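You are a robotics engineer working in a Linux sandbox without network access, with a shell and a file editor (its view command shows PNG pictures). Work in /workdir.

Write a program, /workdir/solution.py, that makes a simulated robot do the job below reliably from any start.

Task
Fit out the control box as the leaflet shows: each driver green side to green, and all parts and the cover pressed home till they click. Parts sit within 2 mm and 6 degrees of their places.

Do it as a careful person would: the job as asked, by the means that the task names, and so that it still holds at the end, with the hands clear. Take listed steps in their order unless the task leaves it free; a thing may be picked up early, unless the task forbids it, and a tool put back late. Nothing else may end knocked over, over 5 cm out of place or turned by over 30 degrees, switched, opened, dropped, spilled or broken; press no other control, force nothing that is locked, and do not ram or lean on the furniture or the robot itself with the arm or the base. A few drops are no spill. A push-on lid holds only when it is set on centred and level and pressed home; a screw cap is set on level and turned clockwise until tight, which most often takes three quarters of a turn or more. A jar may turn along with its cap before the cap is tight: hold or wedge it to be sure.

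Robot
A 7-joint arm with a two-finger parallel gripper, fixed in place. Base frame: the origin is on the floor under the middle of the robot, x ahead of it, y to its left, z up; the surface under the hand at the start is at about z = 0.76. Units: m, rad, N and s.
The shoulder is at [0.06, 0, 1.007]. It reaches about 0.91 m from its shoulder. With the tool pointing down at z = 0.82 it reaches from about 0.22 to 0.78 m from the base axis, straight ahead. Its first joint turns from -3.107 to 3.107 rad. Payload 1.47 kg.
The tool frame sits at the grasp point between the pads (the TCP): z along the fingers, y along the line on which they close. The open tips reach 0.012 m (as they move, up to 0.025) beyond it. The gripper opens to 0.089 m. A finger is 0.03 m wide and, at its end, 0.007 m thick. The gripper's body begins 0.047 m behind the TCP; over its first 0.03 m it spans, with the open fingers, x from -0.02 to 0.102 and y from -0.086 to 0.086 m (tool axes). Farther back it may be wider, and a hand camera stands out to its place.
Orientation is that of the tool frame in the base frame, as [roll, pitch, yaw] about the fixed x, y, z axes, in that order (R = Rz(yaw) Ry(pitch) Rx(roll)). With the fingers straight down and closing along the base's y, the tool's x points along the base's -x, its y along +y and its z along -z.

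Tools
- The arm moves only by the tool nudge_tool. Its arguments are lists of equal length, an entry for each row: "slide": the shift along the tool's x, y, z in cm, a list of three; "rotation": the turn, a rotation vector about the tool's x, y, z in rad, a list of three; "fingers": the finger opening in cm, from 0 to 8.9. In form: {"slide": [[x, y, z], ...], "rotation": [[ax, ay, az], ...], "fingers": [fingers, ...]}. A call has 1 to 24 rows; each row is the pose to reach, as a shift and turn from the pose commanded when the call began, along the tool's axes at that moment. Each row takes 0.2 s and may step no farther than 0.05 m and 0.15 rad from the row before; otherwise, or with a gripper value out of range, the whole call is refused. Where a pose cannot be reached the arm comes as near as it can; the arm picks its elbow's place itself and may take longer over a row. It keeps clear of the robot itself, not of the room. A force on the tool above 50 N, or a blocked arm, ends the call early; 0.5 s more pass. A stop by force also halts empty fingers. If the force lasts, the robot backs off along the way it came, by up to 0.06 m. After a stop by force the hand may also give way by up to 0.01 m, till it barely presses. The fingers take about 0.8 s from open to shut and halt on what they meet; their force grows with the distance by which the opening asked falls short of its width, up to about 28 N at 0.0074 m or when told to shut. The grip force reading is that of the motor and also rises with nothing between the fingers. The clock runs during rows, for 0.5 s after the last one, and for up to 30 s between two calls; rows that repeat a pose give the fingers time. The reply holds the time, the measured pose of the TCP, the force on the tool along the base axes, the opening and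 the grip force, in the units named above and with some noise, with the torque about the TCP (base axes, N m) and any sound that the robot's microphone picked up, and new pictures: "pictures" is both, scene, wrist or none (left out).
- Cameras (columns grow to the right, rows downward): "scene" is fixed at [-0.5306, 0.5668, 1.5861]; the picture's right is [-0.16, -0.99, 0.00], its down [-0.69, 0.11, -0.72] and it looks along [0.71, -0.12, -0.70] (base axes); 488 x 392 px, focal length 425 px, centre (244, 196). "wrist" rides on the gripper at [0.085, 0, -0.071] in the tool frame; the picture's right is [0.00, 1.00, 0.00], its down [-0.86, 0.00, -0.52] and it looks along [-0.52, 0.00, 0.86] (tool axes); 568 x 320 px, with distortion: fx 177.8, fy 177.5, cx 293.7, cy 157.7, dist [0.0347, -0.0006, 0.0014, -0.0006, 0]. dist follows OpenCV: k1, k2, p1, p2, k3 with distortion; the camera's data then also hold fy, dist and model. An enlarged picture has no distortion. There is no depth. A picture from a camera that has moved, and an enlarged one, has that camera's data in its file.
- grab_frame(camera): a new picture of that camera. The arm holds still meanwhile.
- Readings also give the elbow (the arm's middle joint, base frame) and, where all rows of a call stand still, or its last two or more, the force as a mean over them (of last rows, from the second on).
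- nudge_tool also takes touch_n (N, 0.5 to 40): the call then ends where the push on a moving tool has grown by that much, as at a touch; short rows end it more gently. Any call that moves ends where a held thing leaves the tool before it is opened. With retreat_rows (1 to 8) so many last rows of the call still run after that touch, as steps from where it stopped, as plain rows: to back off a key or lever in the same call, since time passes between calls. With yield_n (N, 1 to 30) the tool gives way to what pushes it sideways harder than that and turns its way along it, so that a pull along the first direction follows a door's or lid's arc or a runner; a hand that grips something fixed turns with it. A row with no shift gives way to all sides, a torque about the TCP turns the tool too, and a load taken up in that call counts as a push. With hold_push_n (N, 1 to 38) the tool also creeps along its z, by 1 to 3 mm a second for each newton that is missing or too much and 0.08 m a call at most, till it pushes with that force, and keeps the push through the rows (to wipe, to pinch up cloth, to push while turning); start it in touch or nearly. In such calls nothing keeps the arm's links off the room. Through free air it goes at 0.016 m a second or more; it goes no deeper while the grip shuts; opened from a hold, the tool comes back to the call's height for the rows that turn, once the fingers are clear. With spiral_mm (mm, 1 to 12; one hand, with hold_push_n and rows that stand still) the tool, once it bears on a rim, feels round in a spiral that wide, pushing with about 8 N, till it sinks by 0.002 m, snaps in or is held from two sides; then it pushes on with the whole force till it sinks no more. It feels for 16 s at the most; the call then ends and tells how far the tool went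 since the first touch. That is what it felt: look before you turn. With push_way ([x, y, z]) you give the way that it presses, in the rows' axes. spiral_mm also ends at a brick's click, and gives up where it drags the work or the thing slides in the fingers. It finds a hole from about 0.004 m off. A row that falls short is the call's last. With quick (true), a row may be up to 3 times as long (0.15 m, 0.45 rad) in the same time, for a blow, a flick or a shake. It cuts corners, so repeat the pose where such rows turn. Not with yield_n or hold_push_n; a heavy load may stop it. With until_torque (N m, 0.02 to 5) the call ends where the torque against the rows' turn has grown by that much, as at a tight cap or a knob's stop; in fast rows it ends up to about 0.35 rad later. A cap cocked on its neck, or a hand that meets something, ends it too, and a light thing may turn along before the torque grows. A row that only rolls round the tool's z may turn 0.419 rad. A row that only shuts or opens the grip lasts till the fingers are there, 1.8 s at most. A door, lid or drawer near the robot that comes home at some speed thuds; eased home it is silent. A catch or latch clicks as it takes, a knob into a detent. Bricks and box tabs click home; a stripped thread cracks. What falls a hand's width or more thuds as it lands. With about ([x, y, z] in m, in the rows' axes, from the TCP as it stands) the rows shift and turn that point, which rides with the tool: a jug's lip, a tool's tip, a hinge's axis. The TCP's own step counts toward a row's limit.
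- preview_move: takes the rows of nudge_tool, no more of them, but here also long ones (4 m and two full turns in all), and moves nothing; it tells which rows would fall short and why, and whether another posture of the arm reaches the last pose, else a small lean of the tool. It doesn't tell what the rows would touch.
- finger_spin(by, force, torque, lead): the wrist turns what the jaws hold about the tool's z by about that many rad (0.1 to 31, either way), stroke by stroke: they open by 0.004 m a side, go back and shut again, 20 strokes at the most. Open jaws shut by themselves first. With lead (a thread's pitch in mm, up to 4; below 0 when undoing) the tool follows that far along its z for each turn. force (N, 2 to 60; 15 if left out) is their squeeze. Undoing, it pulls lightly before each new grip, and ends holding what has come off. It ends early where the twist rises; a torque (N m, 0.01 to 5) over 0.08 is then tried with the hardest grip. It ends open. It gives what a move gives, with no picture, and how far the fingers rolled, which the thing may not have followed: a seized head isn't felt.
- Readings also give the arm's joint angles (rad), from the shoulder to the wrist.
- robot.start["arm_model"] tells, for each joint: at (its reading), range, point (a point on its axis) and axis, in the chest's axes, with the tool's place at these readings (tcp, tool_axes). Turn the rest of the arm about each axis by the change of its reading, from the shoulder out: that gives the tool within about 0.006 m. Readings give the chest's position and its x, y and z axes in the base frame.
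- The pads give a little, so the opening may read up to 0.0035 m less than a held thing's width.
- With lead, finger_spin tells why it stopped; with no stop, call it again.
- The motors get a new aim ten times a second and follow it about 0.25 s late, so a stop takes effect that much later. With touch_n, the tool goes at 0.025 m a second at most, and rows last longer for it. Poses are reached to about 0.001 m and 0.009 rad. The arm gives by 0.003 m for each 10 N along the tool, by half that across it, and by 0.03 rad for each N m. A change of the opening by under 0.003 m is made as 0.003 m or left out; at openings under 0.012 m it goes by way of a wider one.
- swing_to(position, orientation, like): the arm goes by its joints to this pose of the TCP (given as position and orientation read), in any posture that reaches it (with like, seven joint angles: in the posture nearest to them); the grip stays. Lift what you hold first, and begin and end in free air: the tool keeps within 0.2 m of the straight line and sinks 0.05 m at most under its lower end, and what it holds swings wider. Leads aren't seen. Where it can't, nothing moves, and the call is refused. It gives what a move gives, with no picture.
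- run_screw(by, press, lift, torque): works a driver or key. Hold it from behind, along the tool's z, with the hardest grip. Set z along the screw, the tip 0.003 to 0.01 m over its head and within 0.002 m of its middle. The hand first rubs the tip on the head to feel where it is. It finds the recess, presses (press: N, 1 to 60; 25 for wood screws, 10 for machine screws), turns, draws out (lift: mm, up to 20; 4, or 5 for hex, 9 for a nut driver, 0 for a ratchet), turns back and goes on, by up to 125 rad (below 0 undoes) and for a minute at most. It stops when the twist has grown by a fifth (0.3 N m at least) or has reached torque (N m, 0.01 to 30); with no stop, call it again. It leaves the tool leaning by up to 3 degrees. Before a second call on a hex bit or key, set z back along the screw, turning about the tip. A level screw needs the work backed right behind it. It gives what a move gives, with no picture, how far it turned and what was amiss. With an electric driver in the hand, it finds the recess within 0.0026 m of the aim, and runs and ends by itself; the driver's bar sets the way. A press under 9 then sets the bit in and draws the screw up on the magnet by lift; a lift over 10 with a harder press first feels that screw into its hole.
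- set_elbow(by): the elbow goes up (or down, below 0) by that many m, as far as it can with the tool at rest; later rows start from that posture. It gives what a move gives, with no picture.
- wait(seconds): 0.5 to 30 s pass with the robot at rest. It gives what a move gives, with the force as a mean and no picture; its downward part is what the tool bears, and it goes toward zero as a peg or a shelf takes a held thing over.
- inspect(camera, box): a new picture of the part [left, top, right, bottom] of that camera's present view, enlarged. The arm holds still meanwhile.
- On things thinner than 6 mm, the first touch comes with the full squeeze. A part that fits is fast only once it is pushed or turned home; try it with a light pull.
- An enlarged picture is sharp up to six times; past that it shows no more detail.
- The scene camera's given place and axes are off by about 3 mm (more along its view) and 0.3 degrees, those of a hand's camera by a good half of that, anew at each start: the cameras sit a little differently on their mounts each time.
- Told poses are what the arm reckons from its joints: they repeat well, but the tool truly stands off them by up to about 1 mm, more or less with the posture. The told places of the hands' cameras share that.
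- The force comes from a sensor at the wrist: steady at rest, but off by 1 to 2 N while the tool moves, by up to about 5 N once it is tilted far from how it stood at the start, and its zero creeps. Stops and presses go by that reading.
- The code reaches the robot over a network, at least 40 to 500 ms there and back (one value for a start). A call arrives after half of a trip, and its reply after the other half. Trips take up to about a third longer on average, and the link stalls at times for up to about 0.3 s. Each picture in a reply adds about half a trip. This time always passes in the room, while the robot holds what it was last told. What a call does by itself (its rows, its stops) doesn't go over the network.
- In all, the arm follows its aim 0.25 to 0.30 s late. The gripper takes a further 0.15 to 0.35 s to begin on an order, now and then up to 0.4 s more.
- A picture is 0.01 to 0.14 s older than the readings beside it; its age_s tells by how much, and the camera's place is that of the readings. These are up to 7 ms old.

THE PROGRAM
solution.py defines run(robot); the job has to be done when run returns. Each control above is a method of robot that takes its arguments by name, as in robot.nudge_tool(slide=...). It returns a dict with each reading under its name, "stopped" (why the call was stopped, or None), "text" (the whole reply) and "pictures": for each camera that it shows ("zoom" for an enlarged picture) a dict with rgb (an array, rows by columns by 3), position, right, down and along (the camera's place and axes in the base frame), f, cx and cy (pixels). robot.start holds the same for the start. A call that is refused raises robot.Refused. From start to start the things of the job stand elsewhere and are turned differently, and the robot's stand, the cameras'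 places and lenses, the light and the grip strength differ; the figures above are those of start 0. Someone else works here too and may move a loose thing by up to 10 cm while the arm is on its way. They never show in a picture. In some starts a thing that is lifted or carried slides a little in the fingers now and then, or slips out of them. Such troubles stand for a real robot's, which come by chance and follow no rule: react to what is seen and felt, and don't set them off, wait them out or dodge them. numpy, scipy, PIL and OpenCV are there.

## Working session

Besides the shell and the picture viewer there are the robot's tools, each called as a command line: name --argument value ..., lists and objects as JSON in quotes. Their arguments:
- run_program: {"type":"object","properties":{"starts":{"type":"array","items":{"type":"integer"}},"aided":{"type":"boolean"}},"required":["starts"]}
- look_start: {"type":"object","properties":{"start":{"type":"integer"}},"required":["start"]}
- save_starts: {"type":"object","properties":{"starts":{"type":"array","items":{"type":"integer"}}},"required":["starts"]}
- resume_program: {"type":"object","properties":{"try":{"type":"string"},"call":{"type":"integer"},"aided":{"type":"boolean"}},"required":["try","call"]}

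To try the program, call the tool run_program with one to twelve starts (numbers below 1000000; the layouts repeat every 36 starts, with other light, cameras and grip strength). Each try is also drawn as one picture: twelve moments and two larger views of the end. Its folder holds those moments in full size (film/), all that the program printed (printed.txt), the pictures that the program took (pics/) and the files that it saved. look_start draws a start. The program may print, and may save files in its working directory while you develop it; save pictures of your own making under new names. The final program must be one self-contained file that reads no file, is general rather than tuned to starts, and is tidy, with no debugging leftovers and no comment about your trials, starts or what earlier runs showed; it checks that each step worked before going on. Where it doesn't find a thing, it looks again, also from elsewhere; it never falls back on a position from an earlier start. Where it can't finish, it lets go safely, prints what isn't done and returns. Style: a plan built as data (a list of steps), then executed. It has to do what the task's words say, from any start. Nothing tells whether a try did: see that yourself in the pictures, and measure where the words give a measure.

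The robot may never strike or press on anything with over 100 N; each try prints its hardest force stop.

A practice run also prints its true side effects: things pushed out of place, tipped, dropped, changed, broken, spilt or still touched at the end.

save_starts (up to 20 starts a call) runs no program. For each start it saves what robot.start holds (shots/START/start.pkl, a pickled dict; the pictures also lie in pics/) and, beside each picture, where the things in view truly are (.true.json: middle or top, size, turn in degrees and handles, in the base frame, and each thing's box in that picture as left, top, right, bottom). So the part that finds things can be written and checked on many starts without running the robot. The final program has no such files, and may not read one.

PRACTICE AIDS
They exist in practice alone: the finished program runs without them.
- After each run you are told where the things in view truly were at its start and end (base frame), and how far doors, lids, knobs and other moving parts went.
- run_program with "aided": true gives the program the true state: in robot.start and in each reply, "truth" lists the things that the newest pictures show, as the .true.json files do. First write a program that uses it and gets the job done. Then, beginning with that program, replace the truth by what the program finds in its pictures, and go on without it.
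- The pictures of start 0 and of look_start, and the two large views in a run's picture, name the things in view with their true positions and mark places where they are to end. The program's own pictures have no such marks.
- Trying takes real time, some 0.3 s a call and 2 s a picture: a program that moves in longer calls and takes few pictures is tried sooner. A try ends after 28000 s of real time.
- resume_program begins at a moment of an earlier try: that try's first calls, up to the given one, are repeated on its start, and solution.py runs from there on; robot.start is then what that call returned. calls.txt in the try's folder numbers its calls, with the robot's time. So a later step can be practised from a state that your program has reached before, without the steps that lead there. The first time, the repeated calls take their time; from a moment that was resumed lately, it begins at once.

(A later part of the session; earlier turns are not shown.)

```bash
cd /workdir; awk '/fit the Z/,/fit the extruder/' runs/030_start13/log.txt | cut -c1-170 | head -40; echo; awk '/fit the Y/,/fit the extruder/' runs/030_start18/log.txt | cut -c1-170 | head -90
```

```text
>> fit the Z driver [t=394 call 177]
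== ck 53257_177
  examine [768. -44. 768.] 0.46 [765. -50. 768.] tilt 102 head 62 err 0.5,0 pic 14
   grasp 5.2 tip [767. -48. 763.] z [-0.02 -0.15 -0.99] cam 1.4 open 36/26 cov 0.67 strain 2.1 risk 0.0 1.0
     early touch 13.6 [-1.   0.6  1.1]
>>   the fingers came down on something [t=426 call 189]
== ck 53257_191
  examine [767. -45. 767.] 0.40 [765. -50. 768.] tilt 102 head 62 err 0.5,0 pic 15
   grasp 8.3 tip [768. -40. 761.] z [ 0.  0. -1.] cam 1.4 open 36/26 cov 0.85 strain 1.8 risk 0.0 2.3
     early touch 23.9 [-0.3  0.5  0.4]
>>   the fingers came down on something [t=471 call 205]
== ck 53257_207
  examine [767. -45. 767.] 0.40 [765. -50. 768.] tilt 102 head 62 err 0.5,0 pic 16
   grasp 10.9 tip [769. -55. 770.] z [ 0.12 -0.55 -0.83] cam 1.8 open 40/30 cov 0.37 strain 0.2 risk 0.0 0.0
   SHOVE [765. -50. 768.] -> [765. -64. 769.] z [ 0.  0. -1.]
  examine [768. -59. 768.] 0.49 [764. -65. 768.] tilt 102 head 58 err 0.3,0 pic 17
   grasp 11.5 tip [767. -59. 763.] z [ 0.02 -0.15 -0.99] cam 1.7 open 40/30 cov 0.67 strain 1.2 risk 0.0 1.6
     early touch 15.0 [-0.7  0.5  0.9]
>>   the fingers came down on something [t=561 call 238]
== ck 53257_240
  examine [767. -60. 767.] 0.37 [763. -64. 769.] tilt 102 head 57 err 0.7,0 pic 18
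   grasp 12.3 tip [768. -74. 771.] z [ 0.08 -0.68 -0.73] cam 1.7 open 40/30 cov 0.33 strain 0.8 risk 0.0 0.0
     early touch 23.3 [-0.9 -0.1  1. ]
   SHOVE [763. -64. 769.] -> [767. -67. 768.] z [-0. -0. -1.]
  examine [770. -62. 767.] 0.38 [766. -66. 768.] tilt 102 head 58 err 2.6,0 pic 19
   grasp 12.0 tip [771. -72. 771.] z [ 0.1  -0.67 -0.73] cam 1.7 open 40/30 cov 0.33 strain 0.7 risk 0.0 0.0
   gripped w 27.2 held [ 5.9 -1.5 23.2]
   weight -0.11
  examine [ 500. -442.  767.] 0.37 [ 505. -440.  768.] tilt 102 head -156 err 2.5,0 pic 20
   gripped w 20.3 held [-6.8  0.  26.5]
  examine [ 515. -440.  772.] 0.46 [ 518. -440.  765.] tilt 0 head 0 err 0.4,0 pic 21
   grasp -0.8 tip [ 518. -440.  766.] z [-0. -0. -1.] cam -3.1 open 30/20 cov 0.74 strain 0.4 risk 0.0 0.0
   gripped w 20.3 held [-0.2  0.  25.6]
   weight 0.07
   held 0.53 d [ 0.2 -0.5 -0.4] [ 0.2  1.4 -0.2] pic 22
   box True 0.46 d [ 0.2 -0.2 -0.1] [-0.   0.  -0.1]
   box True 0.44 d [ 0. -0. -0.] [-0. -0. -0.]
   held 0.43 d [-0.  -0.  -0.1] [-0.1  0.5 -0.1] pic 23
   held 0.39 d [ 0.1 -0.  -0.1] [-0.  0.  0.] pic 24
   rim d [-0.4  0.   0.4]

>> fit the Y driver [t=410 call 190]
== ck 12419_190
  examine [656. 274. 768.] 0.37 [650. 268. 771.] tilt 120 head 30 err 0.3,1 pic 11
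   grasp 5.0 tip [659. 273. 772.] z [ 0.59  0.34 -0.73] cam 0.5 open 25/15 cov 0.82 strain 0.0 risk 0.0 0.0
   gripped w 15.1 held [-7.9  0.  18.6]
   weight 0.02
     SHORT 89 0.41 q [-0.26  1.35  0.12  0.43  2.35 -1.67 -1.14] twist -2.12 tip [ 517. -284.  848.] call 206
>>   the arm fell short [t=455 call 206]
     UNTANGLE [-0.26  1.3   0.12  0.47  2.35 -1.67 -1.14] -> [-0.12  0.1  -0.13  1.4   0.01  1.64 -0.01]
     carried up to 364 cpu 0.1
     early touch 16.7 [0.2 0.3 0.6]
   put_aside
== ck 12419_226
  examine [ 467. -416.  768.] 0.41 [ 468. -413.  771.] tilt 118 head -128 err 0.9,-1 pic 12
   grasp 2.0 tip [ 467. -414.  763.] z [-0.06  0.04 -1.  ] cam -2.2 open 25/15 cov 0.84 strain 0.2 risk 0.0 0.0
   gripped w 15.6 held [-2.8 -0.  16.8]
   weight 0.05
  examine [ 449. -421.  768.] 0.35 [ 455. -420.  771.] tilt 120 head -159 err 0.5,1 pic 13
   gripped w 15.1 held [-4.2  0.  22.9]
  examine [ 463. -420.  777.] 0.34 [ 493. -420.  770.] tilt 84 head -4 err 1.7,-11 WRONG pic 14
   grasp 2.0 tip [ 495. -420.  763.] z [ 0.    0.07 -1.  ] cam -0.1 open 25/15 cov 0.83 strain 0.0 risk 0.0 0.0
   gripped w 15.1 held [-2.5 -0.  18.2]
   weight 0.03
  examine [ 449. -422.  771.] 0.45 [ 457. -419.  770.] tilt 95 head -165 err 0.5,0 pic 15
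   gripped w 15.1 held [-4.1  0.  27.3]
  examine [ 465. -420.  772.] 0.54 [ 465. -421.  765.] tilt 0 head 81 err 0.9,0 pic 16
   grasp -0.8 tip [ 465. -421.  766.] z [-0. -0. -1.] cam 1.4 open 30/20 cov 0.74 strain 0.4 risk 0.0 0.0
   gripped w 20.4 held [ 0.1 -0.  25.1]
   weight 0.25
   held 0.41 d [-0.  -0.1 -0. ] [ 0.2 -0.7  0.2] pic 17
   box True 0.45 d [-0.  -0.  -0.2] [-0.  -0.   0.1]
   box True 0.42 d [-0.  -0.   0.1] [-0. -0. -0.]
   held 0.29 d [-0.1  0.  -0.4] [-0.1 -1.8  0.1] pic 18
   held 0.31 d [ 0.1 -0.  -0. ] [ 0.1 -0.3  0.1] pic 19
   rim d [0.7 0.  0.4]
   press (True, np.float64(4.9)) z0 793.5 0.6@4 1.2@7 1.5@9 1.9@12 2.6@14 3.0@18 3.1@21 5.5@20 side 3
   sits True share 0.90 sup 0.37 [-0. -0.  1.] pic 20
>> fit the Z driver [t=752 call 340]
== ck 12419_340
  examine [626. 214. 768.] 0.10 [636. 213. 774.] tilt 95 head -105 err 134.0,94 pic 21
  examine [ 678. -196.  768.] 0.00   pic 21
  examine [ 683. -197.  768.] 0.05 [ 688. -222.  772.] tilt 114 head -71 err 289.0,111 pic 22
  examine [ 743. -209.  768.] 0.15 [ 766. -224.  771.] tilt 86 head -97 err 321.4,83 pic 23
   survey
  examine [530. 356. 768.] 0.46 [539. 360. 768.] tilt 102 head 162 err 0.6,0 pic 24
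   grasp 18.9 tip [534. 356. 768.] z [ 0.2   0.16 -0.97] cam -1.5 open 33/28 cov 0.24 strain 0.4 risk 1.2 4.2
     early touch 32.4 [ 0.2 -0.5 -0.4]
   SHOVE [539. 360. 768.] -> [525. 363. 769.] z [ 0. -0. -1.]
  examine [520. 365. 768.] 0.52 [540. 359. 768.] tilt 102 head 162 err 0.3,0 pic 25
   grasp 16.1 tip [535. 352. 767.] z [ 0.21  0.01 -0.98] cam -1.5 open 38/28 cov 0.42 strain 0.4 risk 0.0 7.1
     early touch 32.1 [ 0.3 -0.3 -0.4]
   SHOVE [540. 359. 768.] -> [525. 363. 769.] z [ 0.    0.01 -1.  ]
  examine [519. 365. 767.] 0.49 [540. 359. 768.] tilt 102 head 162 err 0.6,0 pic 26
   grasp 15.9 tip [535. 352. 767.] z [ 0.21  0.01 -0.98] cam -1.5 open 38/28 cov 0.39 strain 0.4 risk 0.0 6.7
     early touch 30.9 [ 0.3 -0.6 -0.5]
   SHOVE [540. 359. 768.] -> [526. 363. 768.] z [-0.  0. -1.]
  examine [520. 364. 766.] 0.53 [540. 360. 768.] tilt 102 head 162 err 0.6,0 pic 27
   grasp 17.1 tip [535. 352. 767.] z [ 0.21  0.01 -0.98] cam -1.5 open 38/28 cov 0.40 strain 0.4 risk 0.0 8.0
   gripped w 27.1 held [-6.7 -6.  27.7]
   weight 0.10
     carried up to 333 cpu 0.5
  examine [ 448. -422.  767.] 0.69 [ 453. -421.  768.] tilt 102 head -161 err 0.6,0 pic 28
   gripped w 20.4 held [-6.9  0.  26.2]
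  examine [ 463. -420.  772.] 0.50 [ 465. -420.  766.] tilt 0 head 176 err 0.5,0 pic 29
   grasp -0.8 tip [ 465. -420.  767.] z [-0.  0. -1.] cam -0.1 open 30/20 cov 0.74 strain 0.0 risk 0.0 0.0
   gripped w 20.4 held [-0.4  0.  25.5]
   weight 0.19
>>   the fingers don't hold it as they should [t=1129 call 491]
     early touch 14.7 [-0.1 -0.7  0.2]
   put_aside
== ck 12419_499
  examine [ 464. -421.  768.] 0.32 [ 461. -421.  766.] tilt 2 head -84 err 0.6,2 pic 30
   grasp -0.8 tip [ 461. -421.  767.] z [ 0.    0.03 -1.  ] cam 1.7 open 30/20 cov 0.74 strain 0.5 risk 0.0 0.0
   gripped w 20.4 held [-0.  -0.  25.8]
   weight 0.26
>>   the fingers don't hold it as they should [t=1191 call 516]
     early touch 15.5 [ 0.  -0.8  0.2]
   put_aside
== ck 12419_524
  examine [ 464. -419.  768.] 0.32 [ 461. -419.  766.] tilt 2 head -85 err 0.6,2 pic 31
   grasp -0.8 tip [ 461. -419.  767.] z [-0.    0.03 -1.  ] cam 1.7 open 30/20 cov 0.74 strain 0.5 risk 0.0 0.0
   gripped w 20.4 held [ 0.1 -0.  25.5]
   weight 0.28
>>   the fingers don't hold it as they should [t=1252 call 540]
     early touch 14.5 [ 0.3 -1.1  0. ]
   put_aside
== ck 12419_548
  examine [ 464. -419.  768.] 0.31 [ 461. -419.  765.] tilt 2 head -84 err 0.4,2 pic 32
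   grasp -0.8 tip [ 461. -419.  766.] z [-0.01  0.03 -1.  ] cam 1.7 open 30/20 cov 0.74 strain 0.5 risk 0.0 0.0
   gripped w 20.4 held [ 0.1 -0.  25.4]
```

```bash
cd /workdir; grep -h "press\|sits" runs/030_start16/log.txt | cut -c1-190; echo; grep -h "press\|sits" runs/030_start18/log.txt | head -4 | cut -c1-190; echo; awk '/put on the cover/,0' runs/030_start16/log.txt | cut -c1-150; grep -B6 -A8 "out of reach" runs/030_start19/log.txt | cut -c1-170; grep MOVED runs/030_start19/log.txt
```

```text
   press (True, np.float64(5.0)) z0 793.7 0.8@5 1.2@7 1.4@10 1.5@13 1.6@16 2.7@19 3.7@20 5.8@22 side 2
   sits True share 0.82 sup 0.26 [-0. -1.  2.] pic 6
   press (True, np.float64(4.5)) z0 793.2 0.1@4 0.9@6 1.2@9 2.3@11 4.6@9 side 3
   sits True share 0.87 sup 0.34 [ 0. -0.  0.] pic 13
   press (True, np.float64(6.2)) z0 794.5 0.5@3 1.2@4 1.8@8 2.1@11 2.3@13 3.3@15 4.0@18 4.3@20 6.7@21 side 3
   sits True share 0.90 sup 0.31 [ 0. -0.  0.] pic 20
   press (True, np.float64(5.3)) z0 793.6 0.3@4 0.7@6 1.2@9 2.2@12 5.6@10 side 2
   sits True share 0.90 sup 0.38 [ 0. -0. -1.] pic 27
   press (True, np.float64(5.0)) z0 796.6 0.8@4 1.2@8 1.5@10 2.0@13 2.2@17 5.8@13 side 2
   sits True share 0.87 sup 0.20 [-1.  0.  1.] pic 34
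   press (True, np.float64(5.1)) z0 796.4 0.5@4 0.8@6 1.8@9 1.9@12 5.6@11 side 2
   sits True share 0.89 sup 0.25 [-0. -0. -1.] pic 41
   press (True, np.float64(6.6)) z0 800.2 0.5@3 1.5@7 1.6@9 2.0@14 2.2@16 2.2@20 2.3@25 2.7@28 4.4@28 7.1@28 side 2
   sits True share 0.96 sup 0.44 [-1.  0.  0.] pic 47
   press (False, np.float64(1.8)) z0 825.0 0.5@2 1.0@6 1.2@8 1.3@12 1.7@15 2.1@18 2.1@22 2.1@25 2.2@29 2.2@32 2.5@36 2.4@39 2.4@41 2.4@41 2.3@44 2.3@46 side 3
   press (True, np.float64(2.1)) z0 822.6 0.5@-0 1.3@3 1.4@7 1.4@9 1.4@13 1.5@16 1.6@19 2.6@22 side 4

   press (True, np.float64(5.3)) z0 794.0 0.8@4 1.3@6 1.4@8 1.8@12 2.3@15 2.6@17 2.7@20 2.8@24 3.3@27 6.1@46 side 3
   sits True share 0.91 sup 0.36 [-1.  1.  0.] pic 10
   press (True, np.float64(4.9)) z0 793.5 0.6@4 1.2@7 1.5@9 1.9@12 2.6@14 3.0@18 3.1@21 5.5@20 side 3
   sits True share 0.90 sup 0.37 [-0. -0.  1.] pic 20

>> put on the cover [t=1218 call 558]
== ck 00101_558
  located [ 557. -215.  760.] tilt 0 head 96 ([0.557, -0.215, 0.789], 96.0) sup 0.46 pic 48
   grasp 0.0 tip [ 557. -215.  805.] z [ 0. -0. -1.] cam 0.1 open 54/40 cov 1.00 strain 0.0 risk 0.0 0.0
   gripped w 39.9 held [-0.7  0.  68.5]
     carried up to 114 cpu 0.0
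   held 0.24 d [ 0.1 -0.2  0.3] [-0.3  0.5  0.1] pic 49
   box True 0.12 d [ 3.2 -1.1  0.2] [ 0.  -0.  -0.4]
   held 0.29 d [0.  0.1 0. ] [ 0.1 -0.1  0. ] pic 50
     early touch 11.5 [ 0.4  0.3 -1.2]
   press (False, np.float64(1.8)) z0 825.0 0.5@2 1.0@6 1.2@8 1.3@12 1.7@15 2.1@18 2.1@22 2.1@25 2.2@29 2.2@32 2.5@36 2.4@39 2.4@41 2.4@41 2.3@44 2.3@4
   held 0.31 d [ 1.4  0.  -0.3] [ 0.  -2.2  0.1] pic 51
     early touch 8.8 [ 0.3  1.5 -2.3]
   press (True, np.float64(2.1)) z0 822.6 0.5@-0 1.3@3 1.4@7 1.4@9 1.4@13 1.5@16 1.6@19 2.6@22 side 4
>> take the hand away [t=1305 call 608]
== ck 00101_608
>> END cpu 110 rss 405 [(-1, -1), (-1, -1), (-1, -1)] [t=1306 call 609]
>> fit the Z driver [t=378 call 204]
== ck 04304_204
  examine [798. 162. 768.] 0.32 [793. 157. 768.] tilt 102 head 70 err 1.2,0 pic 15
   grasp 3.5 tip [797. 166. 768.] z [ 0.15  0.41 -0.9 ] cam -1.9 open 30/20 cov 0.76 strain 1.3 risk 0.0 0.0
   gripped w 20.4 held [ 9.  -0.  19.6]
   weight 0.18
>>   out of reach [t=414 call 219]
     early touch 9.6 [-0.1  1.1 -0.2]
   put_aside
== ck 04304_228
  examine [ 589. -418.  768.] 0.46 [ 587. -423.  768.] tilt 102 head 71 err 0.4,0 pic 16
   grasp 1.2 tip [ 589. -417.  761.] z [ 0.  0. -1.] cam -1.9 open 30/20 cov 0.87 strain 0.1 risk 0.0 0.0
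   gripped w 20.4 held [ 6.5  0.  18.3]
   weight 0.14
  examine [ 601. -443.  767.] 0.47 [ 606. -440.  768.] tilt 102 head -154 err 0.4,0 pic 17
     MOVED control box [ 723. -121.  774.] -> [ 708. -116.  774.] call 32
```

```bash
cd /workdir; ls; wc -l src/*; cat dev/mk.sh
```

```text
__pycache__
ck
dev
old
pics
runs
shots
solution.py
src
start0
  176 src/a_geom.py
   70 src/b_shapes.py
  388 src/c_vision.py
  241 src/d_arm.py
  301 src/e_room.py
  438 src/f_hand.py
  214 src/g_job.py
   39 src/z_main.py
 1867 total
#!/bin/bash
# mk.sh [extra files]: concatenates src/*.py and extras -> solution.py
cd /workdir; cat src/*.py "$@" > solution.py; python3 -m py_compile solution.py
```

```bash
cd /workdir; cat src/a_geom.py src/b_shapes.py
```

```text
"""Fit out the control box: four drivers, two fuses, the relay and the cover.

The parts lie on their sides. Each one is carried to a clear spot at the bench's
front edge, gripped there from the side, turned upright, lined up over its socket
with the wrist camera and pressed home. Lengths are in mm, angles in rad, and a
pose is a 4 x 4 matrix in the base frame.
"""
import re
from collections import namedtuple
from contextlib import suppress
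from functools import lru_cache
from itertools import product

import cv2
import numpy as np
from numpy.lib.stride_tricks import sliding_window_view
from scipy.spatial import ConvexHull
from scipy.spatial.transform import Rotation

BENCH = 760.0
X, Y, Z = np.eye(3)


class Trouble(Exception):
    """A step did not go as planned and may be tried again."""


class NoRoom(Trouble):
    """The hand can't get to a place."""


# ---------------------------------------------------------------- geometry

def unit(v):
    return v / np.maximum(np.linalg.norm(v, axis=-1, keepdims=True), 1e-12)


def shift(v):
    pose = np.eye(4)
    pose[:3, 3] = v
    return pose


def turn(v):
    pose = np.eye(4)
    pose[:3, :3] = cv2.Rodrigues(np.asarray(v, float))[0]
    return pose


def turn_about(point, v):
    return shift(point) @ turn(v) @ shift(-point)


def turn_onto(a, b):
    """The shortest turn that takes one direction onto another, as a vector."""
    return unit(np.cross(a, b)) * np.arccos(np.clip(a @ b, -1, 1))


def inverse(pose):
    return np.linalg.inv(pose)


def carry(pose, points):
    return np.asarray(points) @ pose[:3, :3].T + pose[:3, 3]


def turn_vector(pose):
    return Rotation.from_matrix(pose[:3, :3]).as_rotvec()


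def heading(v):
    return np.arctan2(v[1], v[0])


def level(angle):
    return np.array([np.cos(angle), np.sin(angle), 0.0])


def wrap(angle, period=2 * np.pi):
    return (angle + period / 2) % period - period / 2


def axes_of(pose):
    return shift(-pose[:3, 3]) @ pose


def lattice(*axes):
    return np.stack(np.meshgrid(*axes, indexing="ij"), -1).reshape(-1, len(axes))


def sheet(xs, ys, z):
    return lattice(xs, ys, [z]).reshape(len(xs), len(ys), 3)


def gap(a, b):
    """The level distance between two points."""
    return np.linalg.norm((a - b)[:2])


class Shape:
    """A rigid thing made of blocks (x0, x1, y0, y1, z0, z1, colour)."""

    def __init__(self, blocks, step=1.2):
        self.blocks = blocks
        bounds = np.array([b[:6] for b in blocks], float).reshape(-1, 3, 2)
        self.lo, self.hi = bounds.min(2), bounds.max(2)
        self.colours = sorted({b[6] for b in blocks})
        self.colour = np.array([self.colours.index(b[6]) for b in blocks])
        self.middle = (self.lo.min(0) + self.hi.max(0)) / 2
        self.radius = np.linalg.norm(self.hi.max(0) - self.middle)
        self.corners = np.concatenate([lattice(*b) for b in bounds])
        sides = ConvexHull(self.corners).equations
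        weight = np.average((self.lo + self.hi) / 2, 0, (self.hi - self.lo).prod(1))
        feet = weight - (sides @ [*weight, 1])[:, None] * sides[:, :3]
        self.rests = -sides[(feet @ sides[:, :3].T + sides[:, 3]).max(1) < 1e-6, :3]
        points, axes = [], []
        for lo, hi in zip(self.lo, self.hi):
            for axis in range(3):
                count = min(int((hi - lo)[axis] / step), 24)
                spans = [(lo[k], hi[k]) for k in range(3)]
                spans[axis] = np.linspace(lo[axis], hi[axis], count + 2)[1:-1]
                points.append(lattice(*spans))
                axes += [axis] * (4 * count)
        self.edge_points, self.edge_ways = np.concatenate(points), np.eye(3)[axes]

    def cast(self, origin, rays):
        """Each ray's first hit: distance in ray lengths, block (-1: none) and face axis."""
        slope = (1 / np.where(np.abs(rays) < 1e-9, 1e-9, rays)).astype(np.float32)
        enter, leave = [], np.inf
        for k in range(3):
            a = slope[:, k, None] * (self.lo[:, k] - origin[k]).astype(np.float32)
            b = slope[:, k, None] * (self.hi[:, k] - origin[k]).astype(np.float32)
            enter.append(np.minimum(a, b))
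            leave = np.minimum(leave, np.maximum(a, b))
        hit = np.maximum(np.maximum(enter[0], enter[1]), enter[2])
        hit[(hit > leave) | (hit < 0)] = np.inf
        rows, block = np.arange(len(rays)), hit.argmin(1)
        face = np.argmax([e[rows, block] for e in enter], 0)
        hit = hit[rows, block]
        return hit, np.where(np.isfinite(hit), block, -1), face

    def lowest(self, pose):
        return carry(pose, self.corners)[:, 2].min()

    def settled(self, pose, floor=BENCH):
        """The nearest pose in which the shape rests on a level floor."""
        ups = self.rests @ pose[:3, :3].T
        pose = turn_about(carry(pose, self.middle), turn_onto(ups[ups[:, 2].argmax()], Z)) @ pose
        return shift(Z * (floor - self.lowest(pose))) @ pose

    def height(self, points):
        """The height of the shape's top at the points (in the shape's frame); 0 beside it."""
        over = ((points[:, None, :2] > self.lo[:, :2]) & (points[:, None, :2] < self.hi[:, :2])).all(2)
        return (over * self.hi[:, 2]).max(1)

    def cheeks(self, axis):
        """Points on the two outermost faces across an axis, which a grip along it bears on."""
        sides = []
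        for bounds, end in ((self.lo, self.lo[:, axis].min()), (self.hi, self.hi[:, axis].max())):
            outer = np.abs(bounds[:, axis] - end) < 0.5
            lo, hi = self.lo[outer].min(0), self.hi[outer].max(0)
            lo[axis] = hi[axis] = end
            sides.append(np.unique(lattice(*np.linspace(lo, hi, 13)[1::2].T), axis=0))
        return np.array(sides)

    def distance(self, points):
        """How far the points (in the shape's frame) are from the shape."""
        gaps = np.maximum(np.maximum(self.lo - points[:, None], points[:, None] - self.hi), 0)
        return np.sqrt((gaps ** 2).sum(2).min(1))


def surface(things, points):
    """The height of the bench, or of whichever of the (shape, pose) pairs stands there."""
    tops = [pose[2, 3] + shape.height(carry(inverse(pose), points)) for shape, pose in things]
    return np.max([np.where(top > pose[2, 3], top, 0) for top, (_, pose) in zip(tops, things)]
                  + [np.full(len(points), BENCH)], 0)
# ---------------------------------------------------------------- the things
# A part's origin is the middle of the face that sits on its socket; its pins point along -z.

PIN = 5.5


def driver_shape(colour):
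    blocks = [(-7.6, 7.6, -10.15, 10.15, 2.5, 4.1, colour), (-5, 5, -3, 9, 4.1, 7.1, colour)]
    blocks += [(-5, 5, y, y + 1, 7.1, 17.1, colour) for y in np.linspace(-3, 8, 5)]
    for side, strip in ((-1, "green"), (1, "black")):
        blocks += [(side * 5.1, side * 7.6, -10.15, 10.15, *z, strip) for z in ((0, 2.5), (4.1, 4.9))]
        blocks += [(side * 6.03, side * 6.67, y - 0.32, y + 0.32, -PIN, 0, "brass")
                   for y in 2.54 * (np.arange(8) - 3.5)]
    return Shape(blocks, 1.4)


def fuse_shape(colour):
    return Shape([(-1.8, 1.8, -9.25, 9.25, 0, 10.5, colour), (-2.5, 2.5, -9.55, 9.55, 10.5, 12.3, colour)]
                 + [(-0.32, 0.32, side * 2.1, side * 7.25, -PIN, 0, "brass") for side in (-1, 1)], 0.8)


def relay_shape():
    return Shape([(-7.6, 7.6, -11.2, 11.2, 0, 24.9, "blue")]
                 + [(x * 4.1, x * 4.9, y * 3.2, y * 8.1, -PIN, 0, "brass") for x in (-1, 1) for y in (-1, 1)], 0.9)


def box_shape():
    blocks = [(-70, 70, -52.5, 52.5, 0, 14, "black"), (-64.8, 64.8, -47.3, 47.3, 14, 18.3, "board")]
    for side in (-1, 1):
        blocks += [(side * 64.8, side * 66.9, -49.4, 49.4, 14, 19, "black"),
                   (-64.8, 64.8, side * 47.3, side * 49.4, 14, 19, "black")]
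    for x in (-45, -15, 15, 45):
        blocks += [(x - 10.05, x, 12.45, 37.55, 18.3, 27, "green"), (x, x + 10.05, 12.45, 37.55, 18.3, 27, "black")]
    for x, half_x, half_y in ((-45, 3.8, 10.65), (-17, 3.8, 10.65), (16, 8.3, 11.4)):
        blocks.append((x - half_x, x + half_x, -21 - half_y, -21 + half_y, 18.3, 27, "white"))
    return Shape(blocks, 2.5)


def tray_shape():
    nests = [(x, 27.5, 10, 12.6) for x in (-68, -22.7, 22.7, 68)]
    nests += [(-54, -27.5, 8.3, 11.4), (0, -27.5, 3.8, 10.7), (54, -27.5, 3.8, 10.7)]
    return Shape([(-87.5, 87.5, -49.5, 49.5, 0, 5, "pink")]
                 + [(x - a, x + a, y - b, y + b, 5, 12, "pink") for x, y, a, b in nests], 3)


BOX, TRAY = box_shape(), tray_shape()
COVER = Shape([(-70, 70, -52.5, 52.5, 0, 43, "smoke"), (-19.8, 19.8, -19.8, 19.8, 43, 57, "black")], 2.5)
# The teal test cradle's clamp is too clear to be seen, and stands open beyond the cradle's side.
CLAMP = Shape([(-46, 46, side * near, side * far, *z, "clear") for side in (-1, 1)
               for near, far, z in ((40, 76, (30, 85)), (52, 104, (85, 142)))], 50)
COVER_SEAT = shift(16 * Z)

# bite: how far above the seat the fingers' corner goes in a grip from the side.
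Part = namedtuple("Part", "name shape colour seat keyed bite")


def driver(name, shape, colour, x):
    return Part(name, shape, colour, shift([x, 25, 27]), True, 5.0)


MOTOR_DRIVER = driver_shape("purple")
PARTS = [
    driver("X driver", MOTOR_DRIVER, "purple", -45),
    driver("Y driver", MOTOR_DRIVER, "purple", -15),
    driver("Z driver", MOTOR_DRIVER, "purple", 15),
    driver("extruder driver", driver_shape("orange"), "orange", 45),
    Part("10 A fuse", fuse_shape("red"), "red", shift([-45, -21, 27]), False, 6.0),
    Part("20 A fuse", fuse_shape("yellow"), "yellow", shift([-17, -21, 27]), False, 6.0),
    Part("bed relay", relay_shape(), "blue", shift([16, -21, 27]), False, 10.0),
]
```

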